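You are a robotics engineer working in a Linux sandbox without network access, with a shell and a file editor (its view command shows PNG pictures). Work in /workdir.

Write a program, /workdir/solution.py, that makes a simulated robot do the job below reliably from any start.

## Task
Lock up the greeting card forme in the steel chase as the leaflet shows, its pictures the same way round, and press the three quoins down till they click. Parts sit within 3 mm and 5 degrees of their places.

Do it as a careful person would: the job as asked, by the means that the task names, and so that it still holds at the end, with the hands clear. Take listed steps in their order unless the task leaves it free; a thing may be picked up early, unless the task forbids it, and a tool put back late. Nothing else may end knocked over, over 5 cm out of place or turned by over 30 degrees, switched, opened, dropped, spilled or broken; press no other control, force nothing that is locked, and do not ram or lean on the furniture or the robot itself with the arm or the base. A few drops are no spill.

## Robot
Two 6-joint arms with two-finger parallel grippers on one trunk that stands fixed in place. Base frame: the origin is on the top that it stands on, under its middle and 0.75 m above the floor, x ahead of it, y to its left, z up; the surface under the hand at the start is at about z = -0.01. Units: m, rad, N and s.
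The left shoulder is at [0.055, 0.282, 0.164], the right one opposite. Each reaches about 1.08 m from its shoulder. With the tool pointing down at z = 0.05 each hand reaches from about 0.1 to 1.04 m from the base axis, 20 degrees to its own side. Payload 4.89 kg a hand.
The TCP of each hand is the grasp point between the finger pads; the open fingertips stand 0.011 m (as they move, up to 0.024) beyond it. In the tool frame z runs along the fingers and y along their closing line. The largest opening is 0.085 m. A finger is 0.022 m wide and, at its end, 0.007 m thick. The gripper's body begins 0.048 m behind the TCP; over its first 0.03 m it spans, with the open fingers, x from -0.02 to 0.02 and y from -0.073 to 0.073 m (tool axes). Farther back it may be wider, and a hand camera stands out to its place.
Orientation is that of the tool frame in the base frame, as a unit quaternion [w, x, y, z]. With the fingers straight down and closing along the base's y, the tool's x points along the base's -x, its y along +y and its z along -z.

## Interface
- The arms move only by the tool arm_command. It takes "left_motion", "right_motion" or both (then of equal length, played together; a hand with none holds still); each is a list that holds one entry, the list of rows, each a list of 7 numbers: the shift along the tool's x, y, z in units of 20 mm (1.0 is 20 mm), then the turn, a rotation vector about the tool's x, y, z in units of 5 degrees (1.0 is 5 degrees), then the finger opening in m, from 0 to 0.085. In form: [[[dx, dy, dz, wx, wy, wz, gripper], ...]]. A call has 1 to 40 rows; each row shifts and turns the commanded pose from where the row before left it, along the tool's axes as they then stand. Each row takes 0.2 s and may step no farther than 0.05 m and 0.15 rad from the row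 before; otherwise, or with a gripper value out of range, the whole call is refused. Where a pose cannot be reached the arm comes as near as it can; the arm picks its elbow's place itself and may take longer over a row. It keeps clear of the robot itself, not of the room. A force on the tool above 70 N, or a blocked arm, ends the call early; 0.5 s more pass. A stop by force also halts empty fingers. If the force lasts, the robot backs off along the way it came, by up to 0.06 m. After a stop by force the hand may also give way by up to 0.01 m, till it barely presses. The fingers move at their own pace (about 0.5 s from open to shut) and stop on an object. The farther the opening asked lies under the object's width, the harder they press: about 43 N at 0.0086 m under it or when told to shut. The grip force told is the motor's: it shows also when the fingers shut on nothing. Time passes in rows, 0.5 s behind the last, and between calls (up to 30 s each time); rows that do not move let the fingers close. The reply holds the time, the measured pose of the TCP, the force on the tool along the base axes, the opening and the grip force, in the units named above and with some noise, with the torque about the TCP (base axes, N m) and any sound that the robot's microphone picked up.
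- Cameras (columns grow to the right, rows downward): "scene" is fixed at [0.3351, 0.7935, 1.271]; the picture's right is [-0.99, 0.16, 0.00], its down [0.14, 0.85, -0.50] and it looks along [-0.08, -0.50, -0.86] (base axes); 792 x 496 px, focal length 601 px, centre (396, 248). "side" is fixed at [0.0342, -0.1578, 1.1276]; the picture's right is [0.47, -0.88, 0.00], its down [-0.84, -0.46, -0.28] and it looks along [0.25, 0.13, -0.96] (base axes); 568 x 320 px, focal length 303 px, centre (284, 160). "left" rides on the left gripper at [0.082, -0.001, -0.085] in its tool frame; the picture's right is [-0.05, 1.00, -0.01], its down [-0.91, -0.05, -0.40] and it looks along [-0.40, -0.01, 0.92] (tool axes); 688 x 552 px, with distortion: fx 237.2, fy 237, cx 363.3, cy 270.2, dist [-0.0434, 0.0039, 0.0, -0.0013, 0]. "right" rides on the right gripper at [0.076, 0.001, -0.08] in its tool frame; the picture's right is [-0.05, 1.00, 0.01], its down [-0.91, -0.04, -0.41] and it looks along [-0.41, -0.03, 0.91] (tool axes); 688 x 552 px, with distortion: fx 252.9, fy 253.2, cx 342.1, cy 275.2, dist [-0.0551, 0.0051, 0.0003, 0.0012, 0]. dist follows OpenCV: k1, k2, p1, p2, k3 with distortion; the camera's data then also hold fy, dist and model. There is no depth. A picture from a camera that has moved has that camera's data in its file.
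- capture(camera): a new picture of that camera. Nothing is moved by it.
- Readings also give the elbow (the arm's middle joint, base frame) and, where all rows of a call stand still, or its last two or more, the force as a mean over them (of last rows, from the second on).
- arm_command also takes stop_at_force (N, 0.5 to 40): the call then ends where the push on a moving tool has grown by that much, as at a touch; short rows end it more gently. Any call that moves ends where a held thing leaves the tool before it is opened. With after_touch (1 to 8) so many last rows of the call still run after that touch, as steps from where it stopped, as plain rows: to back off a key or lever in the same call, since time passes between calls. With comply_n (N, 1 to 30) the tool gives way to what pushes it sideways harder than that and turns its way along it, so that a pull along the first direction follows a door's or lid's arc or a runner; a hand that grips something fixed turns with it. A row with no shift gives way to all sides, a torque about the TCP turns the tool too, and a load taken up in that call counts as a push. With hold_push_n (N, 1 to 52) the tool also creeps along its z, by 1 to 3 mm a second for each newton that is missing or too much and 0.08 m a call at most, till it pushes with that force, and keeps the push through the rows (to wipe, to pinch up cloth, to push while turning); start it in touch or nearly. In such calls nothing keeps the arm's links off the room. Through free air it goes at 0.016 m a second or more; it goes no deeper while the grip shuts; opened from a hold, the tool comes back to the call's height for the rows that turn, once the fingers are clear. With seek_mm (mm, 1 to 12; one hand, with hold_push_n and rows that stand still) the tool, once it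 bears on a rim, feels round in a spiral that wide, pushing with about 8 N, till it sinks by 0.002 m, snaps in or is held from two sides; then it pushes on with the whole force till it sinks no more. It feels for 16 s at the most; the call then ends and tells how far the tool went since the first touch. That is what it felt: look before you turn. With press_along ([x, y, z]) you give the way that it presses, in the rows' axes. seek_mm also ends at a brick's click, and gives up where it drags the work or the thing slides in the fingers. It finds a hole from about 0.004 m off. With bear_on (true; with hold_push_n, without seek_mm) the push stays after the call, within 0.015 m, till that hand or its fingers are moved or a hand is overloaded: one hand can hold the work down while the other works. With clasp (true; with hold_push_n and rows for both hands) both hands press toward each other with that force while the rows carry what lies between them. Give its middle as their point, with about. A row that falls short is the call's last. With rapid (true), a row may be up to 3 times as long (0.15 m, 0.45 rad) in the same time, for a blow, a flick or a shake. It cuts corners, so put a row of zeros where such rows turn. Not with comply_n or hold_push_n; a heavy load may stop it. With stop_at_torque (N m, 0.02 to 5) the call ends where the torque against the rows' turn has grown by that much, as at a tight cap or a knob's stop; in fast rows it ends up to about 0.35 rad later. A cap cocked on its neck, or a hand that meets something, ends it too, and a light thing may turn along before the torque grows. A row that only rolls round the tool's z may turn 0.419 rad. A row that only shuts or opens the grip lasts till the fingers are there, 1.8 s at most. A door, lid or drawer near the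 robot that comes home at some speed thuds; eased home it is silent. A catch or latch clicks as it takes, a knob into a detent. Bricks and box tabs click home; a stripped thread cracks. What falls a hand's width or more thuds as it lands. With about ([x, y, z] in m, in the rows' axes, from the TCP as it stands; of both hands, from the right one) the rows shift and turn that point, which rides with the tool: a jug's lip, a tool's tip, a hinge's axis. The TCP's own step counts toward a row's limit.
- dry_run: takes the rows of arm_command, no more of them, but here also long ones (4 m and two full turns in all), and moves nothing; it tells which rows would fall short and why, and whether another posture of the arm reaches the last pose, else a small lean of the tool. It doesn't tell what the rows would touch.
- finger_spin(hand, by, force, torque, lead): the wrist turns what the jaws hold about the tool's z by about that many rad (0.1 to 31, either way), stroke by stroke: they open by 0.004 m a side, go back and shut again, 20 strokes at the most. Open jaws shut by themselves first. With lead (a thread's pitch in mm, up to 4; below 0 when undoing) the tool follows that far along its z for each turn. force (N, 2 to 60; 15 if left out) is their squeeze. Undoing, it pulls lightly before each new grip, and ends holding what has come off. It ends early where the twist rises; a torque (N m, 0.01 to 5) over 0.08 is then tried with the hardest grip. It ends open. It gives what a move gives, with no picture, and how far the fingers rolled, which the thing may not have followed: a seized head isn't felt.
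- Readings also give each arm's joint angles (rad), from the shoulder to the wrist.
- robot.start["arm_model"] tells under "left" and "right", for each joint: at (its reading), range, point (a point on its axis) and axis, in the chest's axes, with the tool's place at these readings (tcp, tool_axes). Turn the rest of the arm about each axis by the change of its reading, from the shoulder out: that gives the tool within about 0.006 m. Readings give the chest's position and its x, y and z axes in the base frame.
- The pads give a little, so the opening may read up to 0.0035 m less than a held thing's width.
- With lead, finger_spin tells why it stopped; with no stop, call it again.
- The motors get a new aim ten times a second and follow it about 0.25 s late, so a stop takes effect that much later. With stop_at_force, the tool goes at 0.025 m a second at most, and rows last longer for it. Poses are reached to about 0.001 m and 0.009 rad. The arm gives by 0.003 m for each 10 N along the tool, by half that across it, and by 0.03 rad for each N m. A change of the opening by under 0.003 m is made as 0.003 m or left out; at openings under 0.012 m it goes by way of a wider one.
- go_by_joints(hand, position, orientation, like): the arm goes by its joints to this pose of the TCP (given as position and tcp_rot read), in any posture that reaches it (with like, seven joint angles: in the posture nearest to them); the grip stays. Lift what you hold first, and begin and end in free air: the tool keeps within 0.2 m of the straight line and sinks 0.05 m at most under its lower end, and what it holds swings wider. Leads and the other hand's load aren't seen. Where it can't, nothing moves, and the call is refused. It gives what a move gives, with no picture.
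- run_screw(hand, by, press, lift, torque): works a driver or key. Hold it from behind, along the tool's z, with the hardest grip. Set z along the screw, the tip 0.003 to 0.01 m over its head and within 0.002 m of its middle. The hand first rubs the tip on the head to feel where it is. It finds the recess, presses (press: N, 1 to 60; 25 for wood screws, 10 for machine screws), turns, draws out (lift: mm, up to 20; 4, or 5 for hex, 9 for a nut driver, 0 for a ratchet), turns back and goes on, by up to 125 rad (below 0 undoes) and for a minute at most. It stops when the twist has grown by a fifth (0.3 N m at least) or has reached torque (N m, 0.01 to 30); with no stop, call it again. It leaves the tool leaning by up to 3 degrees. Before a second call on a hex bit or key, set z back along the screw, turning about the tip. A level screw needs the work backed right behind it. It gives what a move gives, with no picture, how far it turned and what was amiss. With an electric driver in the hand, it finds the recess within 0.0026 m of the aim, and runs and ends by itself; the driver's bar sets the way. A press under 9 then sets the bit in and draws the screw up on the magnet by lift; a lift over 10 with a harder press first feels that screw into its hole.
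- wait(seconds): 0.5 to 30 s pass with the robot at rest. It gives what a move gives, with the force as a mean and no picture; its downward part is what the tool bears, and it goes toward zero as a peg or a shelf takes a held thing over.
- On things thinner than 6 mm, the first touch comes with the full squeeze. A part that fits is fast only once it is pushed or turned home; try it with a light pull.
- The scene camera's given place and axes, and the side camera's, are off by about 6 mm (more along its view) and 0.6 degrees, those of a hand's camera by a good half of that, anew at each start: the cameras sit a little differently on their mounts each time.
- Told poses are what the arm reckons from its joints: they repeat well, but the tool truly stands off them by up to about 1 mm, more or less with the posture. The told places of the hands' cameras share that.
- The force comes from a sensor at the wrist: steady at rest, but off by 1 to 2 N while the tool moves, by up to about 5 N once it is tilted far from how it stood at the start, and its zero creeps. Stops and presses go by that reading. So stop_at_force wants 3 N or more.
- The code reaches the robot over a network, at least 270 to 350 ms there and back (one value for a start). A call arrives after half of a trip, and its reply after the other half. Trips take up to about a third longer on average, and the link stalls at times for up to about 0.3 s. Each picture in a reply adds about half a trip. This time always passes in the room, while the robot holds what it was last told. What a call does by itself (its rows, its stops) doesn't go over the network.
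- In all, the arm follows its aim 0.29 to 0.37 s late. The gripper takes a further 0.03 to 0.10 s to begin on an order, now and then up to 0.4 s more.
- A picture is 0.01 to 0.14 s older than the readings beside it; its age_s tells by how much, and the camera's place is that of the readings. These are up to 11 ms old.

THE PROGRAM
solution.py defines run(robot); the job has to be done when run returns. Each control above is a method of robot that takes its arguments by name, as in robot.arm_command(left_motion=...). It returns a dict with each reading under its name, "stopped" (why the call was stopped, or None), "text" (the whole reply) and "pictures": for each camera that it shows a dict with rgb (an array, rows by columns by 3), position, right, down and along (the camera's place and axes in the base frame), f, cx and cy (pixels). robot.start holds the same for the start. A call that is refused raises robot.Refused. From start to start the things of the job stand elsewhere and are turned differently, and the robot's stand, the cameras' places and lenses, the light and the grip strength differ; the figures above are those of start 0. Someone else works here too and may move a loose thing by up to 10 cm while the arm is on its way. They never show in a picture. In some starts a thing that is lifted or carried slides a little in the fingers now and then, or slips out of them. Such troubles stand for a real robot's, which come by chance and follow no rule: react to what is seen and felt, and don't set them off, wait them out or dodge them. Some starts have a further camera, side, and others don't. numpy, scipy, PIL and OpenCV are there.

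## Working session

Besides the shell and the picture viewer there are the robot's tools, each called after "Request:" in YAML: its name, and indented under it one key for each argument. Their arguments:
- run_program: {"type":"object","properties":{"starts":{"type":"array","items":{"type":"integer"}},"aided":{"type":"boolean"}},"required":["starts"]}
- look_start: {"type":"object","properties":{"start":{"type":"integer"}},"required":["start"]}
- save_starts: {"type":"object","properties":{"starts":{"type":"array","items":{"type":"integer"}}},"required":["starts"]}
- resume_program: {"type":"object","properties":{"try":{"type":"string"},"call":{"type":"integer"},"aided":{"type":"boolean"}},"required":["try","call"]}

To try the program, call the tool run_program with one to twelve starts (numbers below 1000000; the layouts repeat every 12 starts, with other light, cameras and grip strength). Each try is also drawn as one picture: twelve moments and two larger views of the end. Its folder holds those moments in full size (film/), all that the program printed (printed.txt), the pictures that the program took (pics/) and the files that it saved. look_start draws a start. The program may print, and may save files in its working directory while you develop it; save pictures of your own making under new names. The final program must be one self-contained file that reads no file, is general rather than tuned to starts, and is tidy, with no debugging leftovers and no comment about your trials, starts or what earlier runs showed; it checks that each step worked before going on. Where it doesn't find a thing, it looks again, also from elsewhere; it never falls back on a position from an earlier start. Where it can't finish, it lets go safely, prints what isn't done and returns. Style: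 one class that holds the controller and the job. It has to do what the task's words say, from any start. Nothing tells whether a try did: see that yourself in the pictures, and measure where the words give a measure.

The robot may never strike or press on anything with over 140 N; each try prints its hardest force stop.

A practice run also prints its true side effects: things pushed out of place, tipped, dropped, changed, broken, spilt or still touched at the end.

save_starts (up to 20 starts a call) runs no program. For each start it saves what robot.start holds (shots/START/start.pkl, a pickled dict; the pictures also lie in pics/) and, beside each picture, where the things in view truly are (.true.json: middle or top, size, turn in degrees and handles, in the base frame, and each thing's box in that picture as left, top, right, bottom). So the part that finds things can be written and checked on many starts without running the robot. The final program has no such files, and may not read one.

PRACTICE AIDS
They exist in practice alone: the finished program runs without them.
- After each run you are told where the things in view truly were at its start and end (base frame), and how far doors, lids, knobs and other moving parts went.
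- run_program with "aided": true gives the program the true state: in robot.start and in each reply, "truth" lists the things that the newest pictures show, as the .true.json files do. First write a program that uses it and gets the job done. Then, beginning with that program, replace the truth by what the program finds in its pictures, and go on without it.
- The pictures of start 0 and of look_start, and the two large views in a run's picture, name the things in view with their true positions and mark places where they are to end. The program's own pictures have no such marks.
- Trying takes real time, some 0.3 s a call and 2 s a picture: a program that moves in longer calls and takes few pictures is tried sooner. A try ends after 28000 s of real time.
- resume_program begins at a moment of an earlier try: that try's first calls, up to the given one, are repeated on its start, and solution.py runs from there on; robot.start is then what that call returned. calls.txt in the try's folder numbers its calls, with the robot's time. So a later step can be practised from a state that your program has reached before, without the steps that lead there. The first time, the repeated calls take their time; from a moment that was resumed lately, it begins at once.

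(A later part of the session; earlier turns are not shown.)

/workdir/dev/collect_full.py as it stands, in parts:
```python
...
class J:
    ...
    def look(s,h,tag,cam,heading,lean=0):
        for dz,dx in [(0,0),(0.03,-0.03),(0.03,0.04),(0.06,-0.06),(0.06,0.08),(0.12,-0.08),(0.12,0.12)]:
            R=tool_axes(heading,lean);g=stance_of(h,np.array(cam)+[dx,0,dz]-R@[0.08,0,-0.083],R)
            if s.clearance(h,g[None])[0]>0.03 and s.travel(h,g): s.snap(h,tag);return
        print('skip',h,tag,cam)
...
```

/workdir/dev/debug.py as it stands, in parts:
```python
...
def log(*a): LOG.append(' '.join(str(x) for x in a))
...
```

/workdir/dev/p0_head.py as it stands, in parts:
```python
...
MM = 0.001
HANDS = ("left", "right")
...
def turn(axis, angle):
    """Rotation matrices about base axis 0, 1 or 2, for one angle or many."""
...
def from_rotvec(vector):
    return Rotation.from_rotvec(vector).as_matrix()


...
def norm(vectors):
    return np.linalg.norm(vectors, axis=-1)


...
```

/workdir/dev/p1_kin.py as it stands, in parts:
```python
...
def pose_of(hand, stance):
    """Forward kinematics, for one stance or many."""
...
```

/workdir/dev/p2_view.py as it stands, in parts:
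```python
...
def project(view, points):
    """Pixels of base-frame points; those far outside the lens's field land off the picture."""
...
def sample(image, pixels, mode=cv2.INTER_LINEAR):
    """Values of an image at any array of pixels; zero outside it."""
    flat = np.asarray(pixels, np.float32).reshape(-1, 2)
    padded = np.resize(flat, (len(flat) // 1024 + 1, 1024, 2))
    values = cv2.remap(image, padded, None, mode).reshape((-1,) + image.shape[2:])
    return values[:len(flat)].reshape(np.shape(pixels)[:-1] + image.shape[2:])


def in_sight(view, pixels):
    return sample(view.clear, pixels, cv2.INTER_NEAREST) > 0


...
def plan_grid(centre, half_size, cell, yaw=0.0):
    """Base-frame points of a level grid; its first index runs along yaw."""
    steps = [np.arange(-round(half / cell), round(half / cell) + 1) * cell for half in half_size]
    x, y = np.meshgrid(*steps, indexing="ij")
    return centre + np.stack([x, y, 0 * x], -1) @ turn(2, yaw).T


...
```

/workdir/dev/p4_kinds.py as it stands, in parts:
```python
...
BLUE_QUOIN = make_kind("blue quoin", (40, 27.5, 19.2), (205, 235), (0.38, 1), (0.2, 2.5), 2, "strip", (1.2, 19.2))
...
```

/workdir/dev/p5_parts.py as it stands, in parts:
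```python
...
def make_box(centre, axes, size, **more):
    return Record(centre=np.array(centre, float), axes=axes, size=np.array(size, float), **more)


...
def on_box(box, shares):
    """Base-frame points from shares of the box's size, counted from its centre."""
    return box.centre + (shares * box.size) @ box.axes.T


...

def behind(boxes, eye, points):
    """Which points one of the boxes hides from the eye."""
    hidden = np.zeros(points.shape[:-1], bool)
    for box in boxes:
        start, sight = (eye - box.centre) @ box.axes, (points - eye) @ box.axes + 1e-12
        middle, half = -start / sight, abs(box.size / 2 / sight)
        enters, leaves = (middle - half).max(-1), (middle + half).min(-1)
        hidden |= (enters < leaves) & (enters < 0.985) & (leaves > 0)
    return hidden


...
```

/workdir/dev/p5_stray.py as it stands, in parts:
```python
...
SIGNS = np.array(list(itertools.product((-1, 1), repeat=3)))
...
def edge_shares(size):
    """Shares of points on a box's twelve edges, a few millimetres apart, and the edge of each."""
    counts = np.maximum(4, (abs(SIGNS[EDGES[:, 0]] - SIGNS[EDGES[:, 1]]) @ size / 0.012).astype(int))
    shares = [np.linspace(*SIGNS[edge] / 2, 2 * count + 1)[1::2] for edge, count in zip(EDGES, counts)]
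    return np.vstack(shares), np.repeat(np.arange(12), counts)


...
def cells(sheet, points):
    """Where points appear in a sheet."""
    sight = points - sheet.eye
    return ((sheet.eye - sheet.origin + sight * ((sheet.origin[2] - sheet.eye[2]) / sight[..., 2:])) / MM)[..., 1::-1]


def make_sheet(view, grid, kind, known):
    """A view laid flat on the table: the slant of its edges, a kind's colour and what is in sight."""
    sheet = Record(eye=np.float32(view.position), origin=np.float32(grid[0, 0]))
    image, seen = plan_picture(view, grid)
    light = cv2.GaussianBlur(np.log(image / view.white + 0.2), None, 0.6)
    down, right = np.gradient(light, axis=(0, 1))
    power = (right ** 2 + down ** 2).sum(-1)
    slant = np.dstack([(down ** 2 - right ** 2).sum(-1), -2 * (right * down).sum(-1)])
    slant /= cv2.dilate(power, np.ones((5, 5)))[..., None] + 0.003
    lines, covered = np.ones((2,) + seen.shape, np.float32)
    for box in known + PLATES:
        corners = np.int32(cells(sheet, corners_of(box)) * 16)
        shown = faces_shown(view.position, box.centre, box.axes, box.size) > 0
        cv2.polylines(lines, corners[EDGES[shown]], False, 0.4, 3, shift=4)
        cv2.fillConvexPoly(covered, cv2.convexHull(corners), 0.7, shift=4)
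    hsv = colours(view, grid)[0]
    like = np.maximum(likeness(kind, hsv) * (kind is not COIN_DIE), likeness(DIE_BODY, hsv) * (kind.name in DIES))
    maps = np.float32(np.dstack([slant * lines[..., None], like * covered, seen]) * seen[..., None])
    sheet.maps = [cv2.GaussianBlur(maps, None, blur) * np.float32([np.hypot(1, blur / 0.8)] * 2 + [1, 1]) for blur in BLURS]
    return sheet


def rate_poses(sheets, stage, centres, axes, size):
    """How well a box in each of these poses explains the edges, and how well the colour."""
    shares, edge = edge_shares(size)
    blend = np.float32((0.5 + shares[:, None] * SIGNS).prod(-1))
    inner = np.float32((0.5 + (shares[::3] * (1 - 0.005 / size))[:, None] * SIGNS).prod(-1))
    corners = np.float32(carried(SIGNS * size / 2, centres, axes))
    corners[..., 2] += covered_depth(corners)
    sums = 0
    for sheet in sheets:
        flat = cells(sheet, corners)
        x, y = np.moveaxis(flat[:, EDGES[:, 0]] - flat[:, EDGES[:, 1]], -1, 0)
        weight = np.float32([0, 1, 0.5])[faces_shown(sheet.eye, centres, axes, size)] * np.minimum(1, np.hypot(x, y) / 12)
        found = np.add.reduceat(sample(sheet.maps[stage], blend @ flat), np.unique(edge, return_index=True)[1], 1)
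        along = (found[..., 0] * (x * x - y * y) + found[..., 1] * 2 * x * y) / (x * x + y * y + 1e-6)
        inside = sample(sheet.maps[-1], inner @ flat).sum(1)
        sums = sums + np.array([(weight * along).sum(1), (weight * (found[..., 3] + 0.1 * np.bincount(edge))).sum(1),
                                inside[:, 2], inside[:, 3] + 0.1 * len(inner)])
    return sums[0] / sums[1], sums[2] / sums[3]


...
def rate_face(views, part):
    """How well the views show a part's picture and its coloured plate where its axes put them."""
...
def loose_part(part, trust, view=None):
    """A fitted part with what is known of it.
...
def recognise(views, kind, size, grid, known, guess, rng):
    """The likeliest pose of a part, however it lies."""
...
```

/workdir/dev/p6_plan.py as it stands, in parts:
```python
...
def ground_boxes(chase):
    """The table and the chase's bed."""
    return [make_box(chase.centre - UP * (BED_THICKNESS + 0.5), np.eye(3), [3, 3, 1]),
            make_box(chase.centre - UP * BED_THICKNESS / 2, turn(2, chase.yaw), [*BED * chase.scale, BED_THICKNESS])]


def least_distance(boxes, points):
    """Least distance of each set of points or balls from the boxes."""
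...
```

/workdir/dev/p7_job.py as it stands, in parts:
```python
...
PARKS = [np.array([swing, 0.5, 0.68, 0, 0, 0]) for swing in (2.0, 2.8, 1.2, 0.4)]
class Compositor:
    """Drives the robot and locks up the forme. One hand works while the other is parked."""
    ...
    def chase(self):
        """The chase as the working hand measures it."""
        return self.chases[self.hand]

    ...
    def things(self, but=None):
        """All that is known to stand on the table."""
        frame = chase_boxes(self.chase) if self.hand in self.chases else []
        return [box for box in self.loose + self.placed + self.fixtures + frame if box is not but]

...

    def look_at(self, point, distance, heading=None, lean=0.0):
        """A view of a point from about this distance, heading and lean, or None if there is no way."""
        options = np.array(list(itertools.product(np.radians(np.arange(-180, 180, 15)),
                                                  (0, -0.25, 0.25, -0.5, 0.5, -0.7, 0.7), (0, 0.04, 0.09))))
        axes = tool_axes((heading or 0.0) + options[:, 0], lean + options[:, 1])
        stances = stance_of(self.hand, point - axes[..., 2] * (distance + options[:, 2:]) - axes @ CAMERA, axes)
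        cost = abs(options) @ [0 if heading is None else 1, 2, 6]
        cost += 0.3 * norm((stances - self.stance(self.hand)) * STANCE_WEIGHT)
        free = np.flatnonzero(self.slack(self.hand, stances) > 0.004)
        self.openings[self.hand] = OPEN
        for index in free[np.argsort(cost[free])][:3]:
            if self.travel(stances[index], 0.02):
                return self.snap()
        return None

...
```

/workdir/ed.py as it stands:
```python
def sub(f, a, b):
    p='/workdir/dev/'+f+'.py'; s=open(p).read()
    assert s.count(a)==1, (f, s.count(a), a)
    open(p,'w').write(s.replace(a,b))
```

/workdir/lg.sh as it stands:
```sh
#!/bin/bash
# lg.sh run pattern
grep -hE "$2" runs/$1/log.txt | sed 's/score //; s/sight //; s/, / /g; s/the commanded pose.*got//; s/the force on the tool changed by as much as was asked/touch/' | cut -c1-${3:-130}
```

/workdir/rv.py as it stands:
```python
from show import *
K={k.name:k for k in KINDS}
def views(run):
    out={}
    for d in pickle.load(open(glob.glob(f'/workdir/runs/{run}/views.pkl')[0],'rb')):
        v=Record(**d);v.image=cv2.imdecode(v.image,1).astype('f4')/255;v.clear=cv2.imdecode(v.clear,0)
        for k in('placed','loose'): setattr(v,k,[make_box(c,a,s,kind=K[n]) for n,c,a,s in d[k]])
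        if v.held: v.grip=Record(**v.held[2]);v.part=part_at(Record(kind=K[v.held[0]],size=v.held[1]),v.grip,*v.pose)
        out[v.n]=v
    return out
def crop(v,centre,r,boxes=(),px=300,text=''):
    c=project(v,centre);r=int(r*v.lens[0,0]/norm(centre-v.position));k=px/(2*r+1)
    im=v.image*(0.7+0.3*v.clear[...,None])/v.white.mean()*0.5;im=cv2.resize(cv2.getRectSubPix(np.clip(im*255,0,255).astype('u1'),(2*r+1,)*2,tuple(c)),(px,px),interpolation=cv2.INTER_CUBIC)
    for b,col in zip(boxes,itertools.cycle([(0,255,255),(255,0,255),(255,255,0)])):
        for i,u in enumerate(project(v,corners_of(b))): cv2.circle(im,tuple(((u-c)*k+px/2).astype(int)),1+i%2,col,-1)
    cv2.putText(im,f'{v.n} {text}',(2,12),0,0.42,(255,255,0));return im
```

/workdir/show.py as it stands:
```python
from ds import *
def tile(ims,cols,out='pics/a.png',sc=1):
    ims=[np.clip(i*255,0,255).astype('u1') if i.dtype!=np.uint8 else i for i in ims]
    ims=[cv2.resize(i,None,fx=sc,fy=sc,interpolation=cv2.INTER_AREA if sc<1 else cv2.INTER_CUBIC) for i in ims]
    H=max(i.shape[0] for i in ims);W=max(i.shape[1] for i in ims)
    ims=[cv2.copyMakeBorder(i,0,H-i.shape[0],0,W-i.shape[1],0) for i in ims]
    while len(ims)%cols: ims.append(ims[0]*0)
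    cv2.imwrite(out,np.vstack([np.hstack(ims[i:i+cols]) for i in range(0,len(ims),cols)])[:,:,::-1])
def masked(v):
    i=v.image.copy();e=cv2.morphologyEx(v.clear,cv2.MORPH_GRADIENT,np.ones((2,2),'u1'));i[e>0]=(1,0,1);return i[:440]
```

Request:
run_program:
  starts: [25,50,27,28,29,31,32,33,34]

```text
start 25: the program ran to its end; ended at 1157 s after 469 calls; force stops 0; side effects: none; picture: runs/020_start25/film.png
truly, at the start (base frame, m): long wooden stick middle [0.242, -0.389, -0.001], turned 91.0 degrees; copper lantern die middle [0.402, -0.236, 0.002], turned 64.0 degrees; green spacer middle [0.133, -0.31, 0.0], turned 150.0 degrees; big brass die middle [0.004, -0.192, 0.002], turned 82.0 degrees; green spacer middle [-0.073, -0.347, 0.0], turned 118.0 degrees; copper lantern die middle [0.165, -0.361, 0.002], turned -126.0 degrees; long wooden stick middle [0.125, 0.011, -0.001], turned 64.0 degrees; black quad middle [0.349, 0.091, 0.0], turned 62.0 degrees; long brass die middle [0.511, 0.254, 0.002], turned 3.0 degrees; small coin die middle [0.15, 0.141, 0.002], turned 78.0 degrees; black quad middle [0.076, -0.107, 0.0], turned 119.0 degrees; long wooden stick middle [0.545, 0.128, -0.001], turned -168.0 degrees; dark side stick middle [0.261, 0.126, -0.001], turned 151.0 degrees; red spring quoin middle [0.249, 0.289, 0.0], turned 76.0 degrees; red spring quoin middle [0.362, -0.293, 0.0], turned 18.0 degrees; blue spring quoin middle [0.084, -0.193, 0.0], turned -13.0 degrees
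truly, at the end (base frame, m): long wooden stick middle [0.201, -0.102, 0.004], turned -105.0 degrees; copper lantern die middle [0.283, -0.058, 0.007], turned -105.0 degrees; green spacer middle [0.258, -0.156, 0.005], turned 75.0 degrees; big brass die middle [0.267, -0.119, 0.007], turned -105.0 degrees; green spacer middle [0.277, -0.082, 0.005], turned 75.0 degrees; copper lantern die middle [0.251, -0.179, 0.007], turned -105.0 degrees; long wooden stick middle [0.238, -0.111, 0.004], turned -105.0 degrees; black quad middle [0.237, -0.04, 0.005], turned -15.0 degrees; long brass die middle [0.222, -0.095, 0.007], turned -105.0 degrees; small coin die middle [0.208, -0.151, 0.007], turned 75.0 degrees; black quad middle [0.202, -0.173, 0.005], turned 75.0 degrees; long wooden stick middle [0.297, -0.127, 0.004], turned 75.0 degrees; dark side stick middle [0.226, -0.199, 0.004], turned 75.0 degrees; red spring quoin middle [0.168, -0.139, 0.005], turned -105.0 degrees; red spring quoin middle [0.189, -0.057, 0.005], turned -105.0 degrees; blue spring quoin middle [0.221, -0.22, 0.005], turned -105.0 degrees
The forme is locked up and all three quoins have clicked.
calls 469 pictures 91 cpu 103 clock 1156.5

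start 50: the program ran to its end; ended at 1816 s after 723 calls; force stops 0; side effects: none; picture: runs/020_start50/film.png
truly, at the start (base frame, m): long wooden stick middle [0.203, 0.23, 0.002], turned -68.0 degrees; copper lantern die middle [0.226, 0.4, 0.005], turned 102.0 degrees; green spacer middle [0.313, -0.276, 0.003], turned 49.0 degrees; big brass die middle [0.108, -0.298, 0.005], turned -53.0 degrees; green spacer middle [0.362, -0.217, 0.003], turned 68.0 degrees; copper lantern die middle [0.256, -0.203, 0.005], turned -119.0 degrees; long wooden stick middle [0.389, 0.181, 0.002], turned 166.0 degrees; black quad middle [0.15, 0.371, 0.003], turned 103.0 degrees; long brass die middle [0.075, -0.176, 0.005], turned 144.0 degrees; small coin die middle [0.333, -0.456, 0.005], turned 157.0 degrees; black quad middle [0.387, -0.153, 0.003], turned 144.0 degrees; long wooden stick middle [0.346, 0.403, 0.002], turned 41.0 degrees; dark side stick middle [0.254, 0.263, 0.002], turned -1.0 degrees; red spring quoin middle [0.065, 0.276, 0.003], turned 50.0 degrees; red spring quoin middle [0.382, 0.106, 0.003], turned -93.0 degrees; blue spring quoin middle [0.418, -0.022, 0.003], turned 84.0 degrees
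truly, at the end (base frame, m): long wooden stick middle [0.338, 0.015, 0.007], turned -84.0 degrees; copper lantern die middle [0.301, 0.075, 0.01], turned -84.0 degrees; green spacer middle [0.304, 0.051, 0.008], turned -84.0 degrees; big brass die middle [0.308, 0.012, 0.01], turned -84.0 degrees; green spacer middle [0.312, -0.026, 0.008], turned -84.0 degrees; copper lantern die middle [0.315, -0.051, 0.01], turned -84.0 degrees; long wooden stick middle [0.277, 0.009, 0.007], turned 96.0 degrees; black quad middle [0.266, -0.062, 0.008], turned -174.0 degrees; long brass die middle [0.257, 0.018, 0.01], turned -84.0 degrees; small coin die middle [0.263, -0.039, 0.01], turned -174.0 degrees; black quad middle [0.251, 0.076, 0.008], turned 96.0 degrees; long wooden stick middle [0.239, 0.005, 0.007], turned -84.0 degrees; dark side stick middle [0.298, -0.078, 0.007], turned -84.0 degrees; red spring quoin middle [0.213, 0.042, 0.008], turned 96.0 degrees; red spring quoin middle [0.222, -0.042, 0.008], turned 96.0 degrees; blue spring quoin middle [0.3, -0.1, 0.008], turned -84.0 degrees
The forme is locked up and all three quoins have clicked.
calls 723 pictures 160 cpu 152 clock 1816.3

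start 27: the program ran to its end; ended at 3712 s after 1199 calls; force stops 0; side effects: none; picture: runs/020_start27/film.png
truly, at the start (base frame, m): long wooden stick middle [0.406, 0.143, 0.002], turned -111.0 degrees; green spacer middle [0.45, 0.046, 0.003], turned 22.0 degrees; big brass die middle [-0.001, -0.229, 0.005], turned 74.0 degrees; green spacer middle [0.328, 0.026, 0.003], turned -61.0 degrees; copper lantern die middle [0.363, -0.292, 0.005], turned 130.0 degrees; long wooden stick middle [0.172, 0.288, 0.002], turned -158.0 degrees; black quad middle [0.329, -0.402, 0.003], turned 130.0 degrees; long brass die middle [0.263, -0.489, 0.005], turned 103.0 degrees; small coin die middle [0.448, -0.508, 0.005], turned -50.0 degrees; black quad middle [0.312, 0.36, 0.003], turned -145.0 degrees; long wooden stick middle [0.432, 0.321, 0.002], turned 111.0 degrees; dark side stick middle [0.154, -0.017, 0.002], turned -44.0 degrees; red spring quoin middle [0.154, -0.494, 0.003], turned -158.0 degrees; red spring quoin middle [0.2, 0.178, 0.003], turned 87.0 degrees; blue spring quoin middle [0.139, -0.168, 0.003], turned -27.0 degrees; leaflet middle [0.626, -0.09, 0.13], turned -85.0 degrees
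truly, at the end (base frame, m): long wooden stick middle [0.286, -0.112, 0.007], turned 89.0 degrees; copper lantern die middle [0.318, -0.049, 0.01], turned -91.0 degrees; green spacer middle [0.316, -0.15, 0.008], turned -91.0 degrees; big brass die middle [0.316, -0.112, 0.01], turned -91.0 degrees; green spacer middle [0.317, -0.074, 0.008], turned -91.0 degrees; copper lantern die middle [0.315, -0.175, 0.01], turned -91.0 degrees; long wooden stick middle [0.248, -0.111, 0.007], turned 89.0 degrees; black quad middle [0.269, -0.042, 0.008], turned 89.0 degrees; long brass die middle [0.267, -0.1, 0.01], turned -91.0 degrees; small coin die middle [0.266, -0.157, 0.01], turned -91.0 degrees; black quad middle [0.266, -0.18, 0.008], turned 179.0 degrees; long wooden stick middle [0.347, -0.113, 0.007], turned 89.0 degrees; dark side stick middle [0.295, -0.2, 0.007], turned 89.0 degrees; red spring quoin middle [0.225, -0.154, 0.01], turned -91.0 degrees; red spring quoin middle [0.226, -0.07, 0.01], turned -91.0 degrees; blue spring quoin middle [0.222, -0.214, 0.013], turned 179.0 degrees
Not done: no blue quoin was found within reach; 1 parts are not placed and the forme is not locked
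calls 1199 pictures 436 cpu 535 clock 3711.4

start 28: the program ran to its end; ended at 1285 s after 488 calls; force stops 0; side effects: none; picture: runs/020_start28/film.png
truly, at the start (base frame, m): long wooden stick middle [0.307, 0.357, 0.007], turned 108.0 degrees; copper lantern die middle [0.334, -0.328, 0.01], turned -111.0 degrees; green spacer middle [0.473, 0.12, 0.008], turned -55.0 degrees; big brass die middle [0.371, -0.086, 0.01], turned 42.0 degrees; green spacer middle [0.397, 0.258, 0.008], turned -23.0 degrees; copper lantern die middle [0.267, -0.203, 0.01], turned 74.0 degrees; long wooden stick middle [0.407, 0.568, 0.007], turned -15.0 degrees; black quad middle [0.491, 0.416, 0.008], turned -36.0 degrees; long brass die middle [0.467, 0.066, 0.01], turned -168.0 degrees; small coin die middle [0.037, -0.112, 0.01], turned -129.0 degrees; black quad middle [0.305, -0.068, 0.008], turned 87.0 degrees; long wooden stick middle [0.093, 0.239, 0.007], turned 77.0 degrees; dark side stick middle [0.251, -0.116, 0.007], turned 80.0 degrees; red spring quoin middle [0.552, 0.199, 0.008], turned 86.0 degrees; red spring quoin middle [0.376, -0.198, 0.008], turned 170.0 degrees; blue spring quoin middle [0.187, 0.189, 0.008], turned 7.0 degrees
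truly, at the end (base frame, m): long wooden stick middle [0.369, 0.097, 0.011], turned 78.0 degrees; copper lantern die middle [0.325, 0.04, 0.015], turned -102.0 degrees; green spacer middle [0.33, 0.065, 0.012], turned -102.0 degrees; big brass die middle [0.338, 0.104, 0.015], turned -102.0 degrees; green spacer middle [0.346, 0.142, 0.012], turned -102.0 degrees; copper lantern die middle [0.351, 0.167, 0.015], turned -102.0 degrees; long wooden stick middle [0.307, 0.11, 0.011], turned -102.0 degrees; black quad middle [0.273, 0.044, 0.012], turned 168.0 degrees; long brass die middle [0.29, 0.126, 0.015], turned -102.0 degrees; small coin die middle [0.278, 0.067, 0.015], turned 168.0 degrees; black quad middle [0.303, 0.184, 0.012], turned -102.0 degrees; long wooden stick middle [0.269, 0.118, 0.011], turned 78.0 degrees; dark side stick middle [0.299, 0.018, 0.011], turned -102.0 degrees; red spring quoin middle [0.236, 0.077, 0.013], turned 78.0 degrees; red spring quoin middle [0.254, 0.163, 0.013], turned 78.0 degrees; blue spring quoin middle [0.295, -0.004, 0.013], turned -102.0 degrees
The forme is locked up and all three quoins have clicked.
calls 488 pictures 107 cpu 119 clock 1284.9

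start 29: the program ran to its end; ended at 1198 s after 448 calls; force stops 0; side effects: none; picture: runs/020_start29/film.png
truly, at the start (base frame, m): long wooden stick middle [0.261, 0.172, 0.004], turned -95.0 degrees; copper lantern die middle [0.373, -0.293, 0.007], turned 100.0 degrees; green spacer middle [0.221, -0.296, 0.005], turned -11.0 degrees; big brass die middle [0.279, -0.242, 0.007], turned -5.0 degrees; green spacer middle [0.125, 0.18, 0.005], turned 116.0 degrees; copper lantern die middle [0.331, 0.305, 0.007], turned -180.0 degrees; long wooden stick middle [0.181, 0.305, 0.004], turned 98.0 degrees; black quad middle [0.204, -0.422, 0.005], turned 139.0 degrees; long brass die middle [0.02, -0.214, 0.007], turned -8.0 degrees; small coin die middle [0.516, -0.025, 0.007], turned -36.0 degrees; black quad middle [0.394, -0.104, 0.005], turned 160.0 degrees; long wooden stick middle [0.408, 0.128, 0.004], turned -32.0 degrees; dark side stick middle [0.186, -0.021, 0.004], turned -166.0 degrees; red spring quoin middle [0.4, -0.483, 0.005], turned -148.0 degrees; red spring quoin middle [0.132, -0.13, 0.005], turned 77.0 degrees; blue spring quoin middle [0.479, -0.055, 0.005], turned -124.0 degrees
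truly, at the end (base frame, m): long wooden stick middle [0.361, -0.053, 0.008], turned 83.0 degrees; copper lantern die middle [0.34, 0.012, 0.011], turned -97.0 degrees; green spacer middle [0.327, -0.086, 0.009], turned -97.0 degrees; big brass die middle [0.332, -0.049, 0.011], turned -97.0 degrees; green spacer middle [0.337, -0.012, 0.009], turned 83.0 degrees; copper lantern die middle [0.324, -0.109, 0.011], turned -97.0 degrees; long wooden stick middle [0.303, -0.046, 0.008], turned 83.0 degrees; black quad middle [0.276, -0.109, 0.009], turned 83.0 degrees; long brass die middle [0.286, -0.032, 0.011], turned -97.0 degrees; small coin die middle [0.279, -0.087, 0.011], turned -7.0 degrees; black quad middle [0.293, 0.023, 0.009], turned 83.0 degrees; long wooden stick middle [0.266, -0.041, 0.008], turned -97.0 degrees; dark side stick middle [0.302, -0.132, 0.008], turned -97.0 degrees; red spring quoin middle [0.239, -0.081, 0.01], turned 83.0 degrees; red spring quoin middle [0.25, 0.001, 0.01], turned -98.0 degrees; blue spring quoin middle [0.299, -0.152, 0.01], turned 82.0 degrees
The forme is locked up and all three quoins have clicked.
calls 448 pictures 93 cpu 142 clock 1197.7

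start 31: the program ran to its end; ended at 1494 s after 575 calls; force stops 0; side effects: none; picture: runs/020_start31/film.png
truly, at the start (base frame, m): long wooden stick middle [0.342, 0.251, -0.001], turned 85.0 degrees; copper lantern die middle [0.117, 0.101, 0.002], turned 92.0 degrees; green spacer middle [0.138, -0.113, 0.0], turned 33.0 degrees; big brass die middle [0.092, 0.295, 0.002], turned -129.0 degrees; green spacer middle [0.03, 0.193, 0.0], turned 12.0 degrees; copper lantern die middle [0.241, -0.518, 0.002], turned -28.0 degrees; long wooden stick middle [0.185, 0.243, -0.001], turned -98.0 degrees; black quad middle [0.186, -0.328, 0.0], turned 144.0 degrees; long brass die middle [0.225, 0.154, 0.002], turned 88.0 degrees; small coin die middle [0.237, -0.399, 0.002], turned -149.0 degrees; black quad middle [0.392, 0.039, 0.0], turned 136.0 degrees; long wooden stick middle [0.448, 0.224, -0.001], turned 131.0 degrees; dark side stick middle [0.363, -0.207, -0.001], turned 121.0 degrees; red spring quoin middle [0.318, -0.307, 0.0], turned 113.0 degrees; red spring quoin middle [0.249, 0.282, 0.0], turned -61.0 degrees; blue spring quoin middle [0.182, -0.207, 0.0], turned -92.0 degrees
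truly, at the end (base frame, m): long wooden stick middle [0.327, -0.033, 0.004], turned -91.0 degrees; copper lantern die middle [0.296, 0.033, 0.007], turned -91.0 degrees; green spacer middle [0.296, 0.008, 0.005], turned -91.0 degrees; big brass die middle [0.295, -0.032, 0.007], turned -91.0 degrees; green spacer middle [0.295, -0.072, 0.005], turned -91.0 degrees; copper lantern die middle [0.295, -0.097, 0.007], turned -91.0 degrees; long wooden stick middle [0.264, -0.032, 0.004], turned 89.0 degrees; black quad middle [0.243, -0.103, 0.005], turned 89.0 degrees; long brass die middle [0.244, -0.02, 0.007], turned -91.0 degrees; small coin die middle [0.244, -0.079, 0.007], turned 179.0 degrees; black quad middle [0.245, 0.04, 0.005], turned 89.0 degrees; long wooden stick middle [0.224, -0.032, 0.004], turned -91.0 degrees; dark side stick middle [0.274, -0.124, 0.004], turned -91.0 degrees; red spring quoin middle [0.202, 0.01, 0.005], turned 89.0 degrees; red spring quoin middle [0.201, -0.078, 0.005], turned -91.0 degrees; blue spring quoin middle [0.274, -0.146, 0.005], turned 89.0 degrees
The forme is locked up and all three quoins have clicked.
calls 575 pictures 132 cpu 145 clock 1493.9

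start 32: the program ran to its end; ended at 1200 s after 461 calls; force stops 0; side effects: none; picture: runs/020_start32/film.png
truly, at the start (base frame, m): long wooden stick middle [0.045, -0.109, 0.0], turned -144.0 degrees; copper lantern die middle [0.411, -0.286, 0.004], turned 171.0 degrees; green spacer middle [0.322, -0.441, 0.001], turned -85.0 degrees; big brass die middle [0.374, -0.582, 0.004], turned 26.0 degrees; green spacer middle [0.407, -0.349, 0.001], turned -168.0 degrees; copper lantern die middle [0.392, -0.144, 0.004], turned 5.0 degrees; long wooden stick middle [0.164, 0.082, 0.0], turned -33.0 degrees; black quad middle [0.098, -0.306, 0.001], turned 165.0 degrees; long brass die middle [0.339, -0.351, 0.004], turned 142.0 degrees; small coin die middle [0.207, -0.364, 0.004], turned 123.0 degrees; black quad middle [0.229, -0.437, 0.001], turned -169.0 degrees; long wooden stick middle [0.271, 0.133, 0.0], turned 94.0 degrees; dark side stick middle [0.173, -0.199, 0.0], turned -173.0 degrees; red spring quoin middle [0.226, 0.344, 0.002], turned -108.0 degrees; red spring quoin middle [0.463, 0.045, 0.002], turned 59.0 degrees; blue spring quoin middle [0.346, 0.119, 0.002], turned -174.0 degrees
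truly, at the end (base frame, m): long wooden stick middle [0.246, -0.131, 0.005], turned -85.0 degrees; copper lantern die middle [0.321, -0.187, 0.008], turned -85.0 degrees; green spacer middle [0.318, -0.162, 0.006], turned -85.0 degrees; big brass die middle [0.315, -0.124, 0.008], turned -85.0 degrees; green spacer middle [0.311, -0.086, 0.006], turned 95.0 degrees; copper lantern die middle [0.309, -0.061, 0.008], turned -85.0 degrees; long wooden stick middle [0.284, -0.127, 0.005], turned -85.0 degrees; black quad middle [0.272, -0.198, 0.006], turned 95.0 degrees; long brass die middle [0.264, -0.117, 0.008], turned -85.0 degrees; small coin die middle [0.269, -0.175, 0.008], turned 95.0 degrees; black quad middle [0.259, -0.06, 0.006], turned -175.0 degrees; long wooden stick middle [0.345, -0.121, 0.005], turned 95.0 degrees; dark side stick middle [0.303, -0.215, 0.005], turned -85.0 degrees; red spring quoin middle [0.228, -0.177, 0.006], turned -85.0 degrees; red spring quoin middle [0.22, -0.093, 0.006], turned -84.0 degrees; blue spring quoin middle [0.305, -0.236, 0.006], turned 95.0 degrees
The forme is locked up and all three quoins have clicked.
calls 461 pictures 95 cpu 112 clock 1199.9

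start 33: the program ran to its end; ended at 1122 s after 449 calls; force stops 0; side effects: none; picture: runs/020_start33/film.png
truly, at the start (base frame, m): long wooden stick middle [0.479, 0.3, 0.0], turned -4.0 degrees; copper lantern die middle [0.183, -0.356, 0.003], turned -121.0 degrees; green spacer middle [0.53, -0.253, 0.001], turned -173.0 degrees; big brass die middle [0.151, -0.223, 0.003], turned -91.0 degrees; green spacer middle [0.325, 0.154, 0.001], turned -123.0 degrees; copper lantern die middle [0.307, -0.221, 0.003], turned -109.0 degrees; long wooden stick middle [0.337, 0.458, 0.0], turned 142.0 degrees; black quad middle [0.325, 0.244, 0.001], turned -167.0 degrees; long brass die middle [0.354, -0.3, 0.003], turned 177.0 degrees; small coin die middle [0.12, 0.043, 0.003], turned 28.0 degrees; black quad middle [0.235, 0.101, 0.001], turned 124.0 degrees; long wooden stick middle [0.446, 0.169, 0.0], turned -68.0 degrees; dark side stick middle [0.196, 0.297, 0.0], turned 155.0 degrees; red spring quoin middle [0.376, -0.418, 0.001], turned 132.0 degrees; red spring quoin middle [0.478, -0.185, 0.001], turned 94.0 degrees; blue spring quoin middle [0.201, -0.432, 0.001], turned -161.0 degrees
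truly, at the end (base frame, m): long wooden stick middle [0.258, -0.019, 0.005], turned 89.0 degrees; copper lantern die middle [0.329, 0.046, 0.008], turned -91.0 degrees; green spacer middle [0.328, -0.058, 0.006], turned 89.0 degrees; big brass die middle [0.328, -0.019, 0.008], turned -91.0 degrees; green spacer middle [0.329, 0.02, 0.006], turned 89.0 degrees; copper lantern die middle [0.327, -0.084, 0.008], turned -91.0 degrees; long wooden stick middle [0.297, -0.019, 0.005], turned 89.0 degrees; black quad middle [0.278, 0.052, 0.006], turned 179.0 degrees; long brass die middle [0.277, -0.007, 0.008], turned -91.0 degrees; small coin die middle [0.277, -0.066, 0.008], turned -1.0 degrees; black quad middle [0.277, -0.089, 0.006], turned -1.0 degrees; long wooden stick middle [0.359, -0.02, 0.005], turned -91.0 degrees; dark side stick middle [0.307, -0.11, 0.005], turned 89.0 degrees; red spring quoin middle [0.234, -0.064, 0.006], turned 90.0 degrees; red spring quoin middle [0.235, 0.023, 0.006], turned 89.0 degrees; blue spring quoin middle [0.307, -0.132, 0.006], turned 89.0 degrees
The forme is locked up and all three quoins have clicked.
calls 449 pictures 91 cpu 109 clock 1121.8

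start 34: the program ran to its end; ended at 1191 s after 456 calls; force stops 0; side effects: none; picture: runs/020_start34/film.png
truly, at the start (base frame, m): long wooden stick middle [0.185, 0.271, 0.006], turned -117.0 degrees; copper lantern die middle [0.401, -0.178, 0.009], turned -152.0 degrees; green spacer middle [0.235, 0.46, 0.007], turned 62.0 degrees; big brass die middle [0.392, 0.272, 0.009], turned 125.0 degrees; green spacer middle [0.394, 0.009, 0.007], turned 25.0 degrees; copper lantern die middle [0.252, -0.164, 0.009], turned 179.0 degrees; long wooden stick middle [0.485, 0.432, 0.006], turned 76.0 degrees; black quad middle [0.349, -0.141, 0.007], turned 57.0 degrees; long brass die middle [0.053, 0.28, 0.009], turned 95.0 degrees; small coin die middle [0.163, -0.143, 0.009], turned -166.0 degrees; black quad middle [0.309, -0.331, 0.007], turned 7.0 degrees; long wooden stick middle [0.435, 0.172, 0.006], turned 68.0 degrees; dark side stick middle [0.43, -0.071, 0.006], turned 107.0 degrees; red spring quoin middle [0.097, 0.079, 0.007], turned -82.0 degrees; red spring quoin middle [0.061, -0.164, 0.007], turned 8.0 degrees; blue spring quoin middle [0.296, 0.352, 0.007], turned 18.0 degrees
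truly, at the end (base frame, m): long wooden stick middle [0.239, 0.068, 0.011], turned -88.0 degrees; copper lantern die middle [0.31, 0.138, 0.014], turned -88.0 degrees; green spacer middle [0.313, 0.03, 0.012], turned -88.0 degrees; big brass die middle [0.312, 0.071, 0.014], turned -88.0 degrees; green spacer middle [0.311, 0.112, 0.012], turned -88.0 degrees; copper lantern die middle [0.314, 0.003, 0.014], turned -88.0 degrees; long wooden stick middle [0.345, 0.071, 0.011], turned -88.0 degrees; black quad middle [0.257, 0.143, 0.012], turned 2.0 degrees; long brass die middle [0.259, 0.082, 0.014], turned -88.0 degrees; small coin die middle [0.26, 0.02, 0.014], turned -178.0 degrees; black quad middle [0.261, -0.004, 0.012], turned -88.0 degrees; long wooden stick middle [0.279, 0.07, 0.011], turned -88.0 degrees; dark side stick middle [0.294, -0.025, 0.011], turned -88.0 degrees; red spring quoin middle [0.213, 0.111, 0.012], turned -89.0 degrees; red spring quoin middle [0.216, 0.02, 0.012], turned -88.0 degrees; blue spring quoin middle [0.294, -0.048, 0.012], turned 92.0 degrees
The forme is locked up and all three quoins have clicked.
calls 456 pictures 90 cpu 125 clock 1190.9
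```

```bash
cd /workdir && export OMP_NUM_THREADS=1; ./lg.sh 020_start27 'LOST|REST|NONE|DRAG|WIDE|exam |FAILED|pick False|Trace' 110 | awk '$1>380' | head -16;  python - <<'E'
from rv import *
V=views('020_start27');c=np.array([0.222,-0.214,0.013])
import re
n0=int(re.findall(r'(\d+) \w lower LOST',open('runs/020_start27/log.txt').read())[-1]);print(n0)
N=[n for n,v in V.items() if n>n0 and in_sight(v,project(v,c)) and norm(v.position-c)<0.33][:10]
print(V[N[0]].lost_at,V[N[0]].chase.centre)
tile([crop(V[n],c,0.05,px=220) for n in N],5)
E
```

```text
 454 r pick False open-width -9.2 rolled False 
 470 r locate exam red quoin at [199.5 178.3 2.3] up [ 0. -0.  1.] e0.62 c0.81 f0.96 n5 
 482 r plan_move REST red quoin turns 0 swing 0.0 to [331.2 -448.2 3.1] 
 486 l plan_move REST red quoin turns 0 swing 0.0 to [326.0 -472.0 3.2] 
 489 l travel FAILED [-1.12  0.87  0.24  0.05 -0.75  1.49] got [-1.09  0.84  0.26 -0.02 -0.65  1.63] 
 489 l pick False open-width 20.0 rolled False 
 489 l plan_move REST red quoin turns 0 swing 0.0 to [325.5 -446.7 3.2] 
 493 r plan_move REST red quoin turns 0 swing 0.0 to [324.1 -425.3 3.1] 
 525 l travel FAILED [-1.02  0.67  0.32  0.   -0.    2.57] got [-1.09  0.64  0.31  0.    0.    0.75] 
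 525 l lower LOST 
 531 l locate WIDE blue quoin at [222.1 -208.1 11.5] up [-0.  0. -1.] e0.28 c0.57 f0.35 n3 
 541 l locate exam blue quoin at [218.2 -207.8 11.4] up [0. 1. 0.] e0.19 c0.57 f0.52 n5 
 541 l locate WIDE blue quoin at [222.7 -207.9 21.6] up [-0. -0. -1.] e0.13 c0.56 f0.35 n3 
 558 r locate exam blue quoin at [217.6 -207.9 11.7] up [-0.  1. -0.] e0.18 c0.55 f0.56 n5 
 558 r locate WIDE blue quoin at [218.7 -207.8 11.2] up [0. 1. 0.] e0.25 c0.55 f0.59 n3 
 568 r locate exam blue quoin at [217.7 -207.6 11.3] up [-0.  1.  0.] e0.17 c0.55 f0.56 n5 
525
[ 0.2351 -0.2062  0.0707] [ 0.28266867 -0.13315979 -0.00105397]
```

View /workdir/pics/a.png

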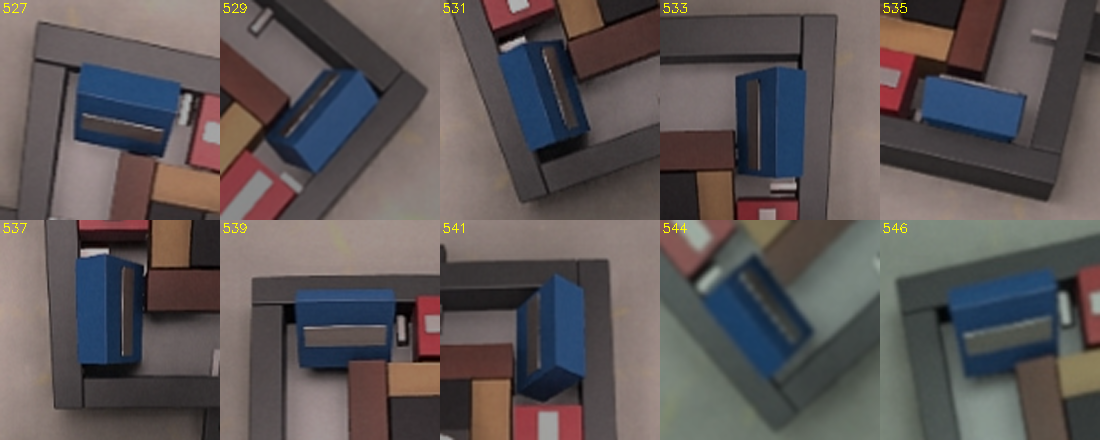

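```bash
cd /workdir && export OMP_NUM_THREADS=1; cat mkresume.py | cut -c1-260; cat > st.py <<'E'
from rv import *
exec(compile(open('dev/p7_job.py').read()+open('dev/p8_work.py').read(),'job','exec'))
def state(v):
    st={}
    for h in HANDS:
        p,R=pose_of(h,PARKS[0]);q=Rotation.from_matrix(R).as_quat();st[h+'_position']=p;st[h+'_tcp_rot']=np.roll(q,1)
    j=Compositor(Record(start=st));j.hand=v.hand;j.chases={h:v.chase for h in HANDS};j.fixtures=v.fixtures;j.placed=list(v.placed);j.loose=[loose_part(p,0.6) for p in v.loose];j.lost_at=v.lost_at
    return j
def told(p): return '%s at %s up %s e%.2f c%.2f f%.2f' % (p.kind.name, (p.centre*1000).round(1), p.axes[2].round(2), p.edges, p.colour, p.face)
E
cat > t15.py <<'E'
from st import *
V=views('020_start27');j=state(V[531]);vs=[V[n] for n in (533,535,537,539,541)];kind=BLUE_QUOIN;size=kind.size*j.chase.scale;c=np.array([0.222,-0.214,0.013])
grid=plan_grid(np.r_[c[:2],j.level],(0.09,0.09),MM);known=[b for b in j.things() if b.size.max()<0.3]+ground_boxes(j.chase)[1:]
for kn in (known,ground_boxes(j.chase)[1:],[make_box([0,0,-1],np.eye(3),[.01]*3)]):
    p=recognise(vs,kind,size,grid,kn,make_box(c,np.eye(3),size),j.rng);print(told(p))
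sh=[make_sheet(v,grid,kind,known) for v in vs];print(rate_poses(sh,-1,p.centre[None],p.axes[None],size),[(round(1000*least_distance([b],on_box(p,edge_shares(size)[0])),1)) for b in known if least_distance([b],on_box(p,edge_shares(size)[0]))<0.004])
pickle.dump((p.centre,p.axes),open('wedged.pkl','wb'))
tile([crop(v,c,0.04,[p],px=220) for v in vs],5)
E
python t15.py
```

```text
import sys,pickle,base64
run,n=sys.argv[1],int(sys.argv[2])
V=[v for v in pickle.load(open(f'runs/{run}/views.pkl','rb')) if v['n']<=n];v=V[-1]
D=dict(chases={u['hand']:u['chase'] for u in V if u['chase']},**{k:v[k] for k in('hand','placed','loose','fixtures','held')})
open('dev/resume.py','w').write(f'''
import base64
def resumed(s):
    D = pickle.loads(base64.b64decode({base64.b64encode(pickle.dumps(D))!r})); K = {{k.name: k for k in KINDS}}
    s.robot.n = {n}; s.chases, s.hand, s.fixtures = D['chases'], D['hand'], D['fixtures']
    for k in ('placed', 'loose'): setattr(s, k, [make_box(c, a, z, kind=K[n], trust=0.6, range=0.4, view=None, score=0.9, sight=1, fallen=False, examined=False, gauged=False, clicked=False) for n, c, a, z in D[k]])
    if D['held']:
        g = Record(**D['held'][2]); s.hold(part_at(Record(kind=K[D['held'][0]], size=D['held'][1]), g, *s.pose()), g); s.openings[s.hand] = g.width - 0.009
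Compositor.survey = resumed
''')
blue quoin at [ 218.2 -207.8   11.3] up [ 0. -1. -0.] e0.19 c0.58 f0.52
blue quoin at [ 217.4 -207.8   11.3] up [0. 1. 0.] e0.25 c0.65 f0.67
blue quoin at [ 217.7 -207.8    6.4] up [-0. -1.  0.] e0.33 c0.77 f0.45
(array([0.25972988]), array([0.53481427])) [np.float64(-1.7), np.float64(-2.5)]
```

View /workdir/pics/a.png

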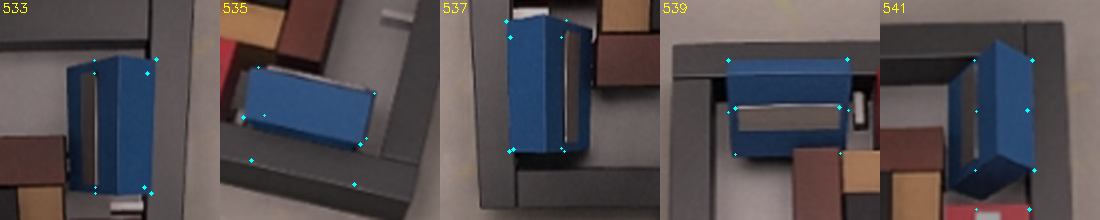

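```bash
cd /workdir && export OMP_NUM_THREADS=1; cat > t16.py <<'E'
from st import *
V=views('020_start27');j=state(V[531]);vs=[V[n] for n in (533,535,537,539,541)];kind=BLUE_QUOIN;size=kind.size*j.chase.scale;c=np.array([0.222,-0.208,0.013])
grid=plan_grid(np.r_[c[:2],j.level],(0.09,0.09),MM);known=[b for b in j.things() if b.size.max()<0.3]+ground_boxes(j.chase)[1:]
sh=[make_sheet(v,grid,kind,[]) for v in vs];shk=[make_sheet(v,grid,kind,known) for v in vs];rng=j.rng
A=turn(1,0.7)@turn(2,np.pi/2)
for stage,sp in [(1,3),(2,2),(2,2),(3,1),(3,1),(4,.5),(4,.3)]:
    d=rng.normal(size=(3000,6))*sp*MM;d[0]=0;C=c+d[:,:3];AA=A@from_rotvec(d[:,3:]*40);e,col=rate_poses(sh,stage,C,AA,size);i=np.argmax(e+0.5*col);c,A=C[i],AA[i]
p=make_box(c,A,size,kind=kind);print(c.round(4),A.round(2),e[i],col[i],rate_poses(shk,-1,c[None],A[None],size),rate_face(vs,p),j.chase.centre[2])
P=on_box(p,np.vstack([edge_shares(size)[0],SIGNS/2]))
print([((b.size*1000).round(),round(1000*least_distance([b],P),1)) for b in known if least_distance([b],P)<0.006])
pickle.dump((p.centre,p.axes),open('wedged.pkl','wb'))
tile([crop(v,c,0.04,[p],px=220) for v in vs],5)
E
python t16.py
```

```text
[ 0.2224 -0.208   0.0112] [[ 0.01 -0.4   0.92]
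 [ 1.    0.01 -0.  ]
 [-0.01  0.92  0.4 ]] 0.4042405680655988 0.8238210052749598 (array([0.30784778]), array([0.57667457])) 0.22001858535776328 -0.0010539722144801518
[(array([ 15., 161.,  16.]), np.float64(2.1)), (array([115.,  15.,  16.]), np.float64(0.9)), (array([ 13., 230.,  19.]), np.float64(2.3)), (array([12.,  3., 11.]), np.float64(4.7)), (array([142., 203.,   5.]), np.float64(-2.4))]
```

View /workdir/pics/a.png

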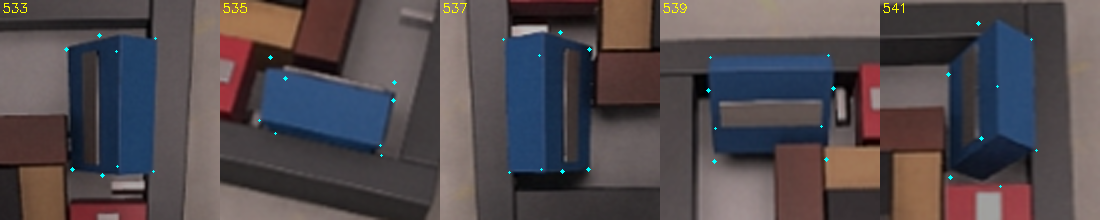

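```bash
cd /workdir && export OMP_NUM_THREADS=1; python - <<'E'
from ed import sub
sub('p5_parts','''def behind(boxes, eye, points):
    """Which points one of the boxes hides from the eye."""
    hidden = np.zeros(points.shape[:-1], bool)
    for box in boxes:
        start, sight = (eye - box.centre) @ box.axes, (points - eye) @ box.axes + 1e-12
        middle, half = -start / sight, abs(box.size / 2 / sight)
        enters, leaves = (middle - half).max(-1), (middle + half).min(-1)
        hidden |= (enters < leaves) & (enters < 0.985) & (leaves > 0)
    return hidden
''','''def free_share(boxes, eye, points):
    """What share of the way from the eye to each point is free of the boxes."""
    share = np.ones(points.shape[:-1])
    for box in boxes:
        start, sight = (eye - box.centre) @ box.axes, (points - eye) @ box.axes + 1e-12
        middle, half = -start / sight, abs(box.size / 2 / sight)
        enters, leaves = (middle - half).max(-1), (middle + half).min(-1)
        share = np.where((enters < leaves) & (leaves > 0), np.minimum(share, enters), share)
    return share


def behind(boxes, eye, points):
    """Which points one of the boxes hides from the eye."""
    return free_share(boxes, eye, points) < 0.985
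''')
sub('p5_stray','''    """A view laid flat on the table: the slant of its edges, a kind's colour and what is in sight."""
    sheet = Record(eye=np.float32(view.position), origin=np.float32(grid[0, 0]))
''','''    """A view laid flat on the table: the slant of its edges, a kind's colour and what is in sight.

    Its front tells at what height each line of sight meets something known.
    """
    sheet = Record(eye=np.float32(view.position), origin=np.float32(grid[0, 0]))
    sheet.front = np.float32(sheet.eye[2] + (sheet.origin - sheet.eye)[2] * free_share(known, sheet.eye, grid[::2, ::2]))
''')
sub('p5_stray','''    sums = 0
    for sheet in sheets:
        flat = cells(sheet, corners)
''','''    def look(maps, weights):
        spots = weights @ flat
        shown = corners[..., 2] @ weights.T > sample(sheet.front, spots / 2, cv2.INTER_NEAREST) - 0.004
        return sample(maps, spots) * shown[..., None]

    sums = 0
    for sheet in sheets:
        flat = cells(sheet, corners)
'''.replace('    def look','\n    def look',1))
sub('p5_stray','sample(sheet.maps[stage], blend @ flat)','look(sheet.maps[stage], blend)')
sub('p5_stray','sample(sheet.maps[-1], inner @ flat)','look(sheet.maps[-1], inner)')
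E
cat > t16.py <<'E'
from st import *
V=views('020_start27');j=state(V[531]);vs=[V[n] for n in (533,535,537,539,541)];kind=BLUE_QUOIN;size=kind.size*j.chase.scale
grid=plan_grid(np.r_[0.222,-0.208,j.level],(0.09,0.09),MM);known=[b for b in j.things() if b.size.max()<0.3]+ground_boxes(j.chase)[1:]
shk=[make_sheet(v,grid,kind,known) for v in vs];rng=j.rng;R=[]
for roll in (0.2,0.4,0.6,0.8,1.0,1.2,1.57):
  A=turn(1,roll)@turn(2,np.pi/2);c=np.array([0.222,-0.208,0.013])
  for stage,sp in [(2,2),(3,1),(3,1),(4,.5),(4,.3)]:
    d=rng.normal(size=(1500,6))*sp*MM;d[0]=0;C=c+d[:,:3];AA=A@from_rotvec(d[:,3:]*10);e,col=rate_poses(shk,stage,C,AA,size);i=np.argmax(e+0.5*col);c,A=C[i],AA[i]
  p=make_box(c,A,size,kind=kind);f=rate_face(vs,p);print(c.round(4),A[2].round(2),e[i].round(2),col[i].round(2),round(f,2));R.append((e[i]+col[i]/2+f/2,p))
p=max(R,key=lambda r:r[0])[1];P=on_box(p,np.vstack([edge_shares(size)[0],SIGNS/2]))
print([((b.size*1000).round(),round(1000*least_distance([b],P),1)) for b in known if least_distance([b],P)<0.006])
pickle.dump((p.centre,p.axes),open('wedged.pkl','wb'))
tile([crop(v,c,0.035,[p],px=240) for v in vs],5)
E
python t16.py
```

```text
[ 0.2205 -0.208   0.0092] [-0.01  0.16  0.99] 0.28 0.49 -0.4
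[ 0.2166 -0.2079  0.0059] [-0.    0.4   0.92] 0.31 0.51 -0.32
[ 0.2201 -0.2083  0.0068] [0.   0.59 0.81] 0.2 0.57 0.39
[ 0.2214 -0.2079  0.012 ] [0.02 0.78 0.63] 0.3 0.61 0.93
[ 0.2212 -0.2079  0.0118] [0.01 0.8  0.6 ] 0.3 0.6 0.92
[ 0.2226 -0.2078  0.0114] [0.02 0.91 0.42] 0.33 0.58 0.23
[ 0.2172 -0.2082  0.006 ] [-0.02  1.   -0.01] 0.32 0.58 -0.39
[(array([ 15., 161.,  16.]), np.float64(0.8)), (array([115.,  15.,  16.]), np.float64(-0.2)), (array([ 13., 230.,  19.]), np.float64(0.4)), (array([12.,  3., 11.]), np.float64(4.2)), (array([142., 203.,   5.]), np.float64(-2.3))]
```

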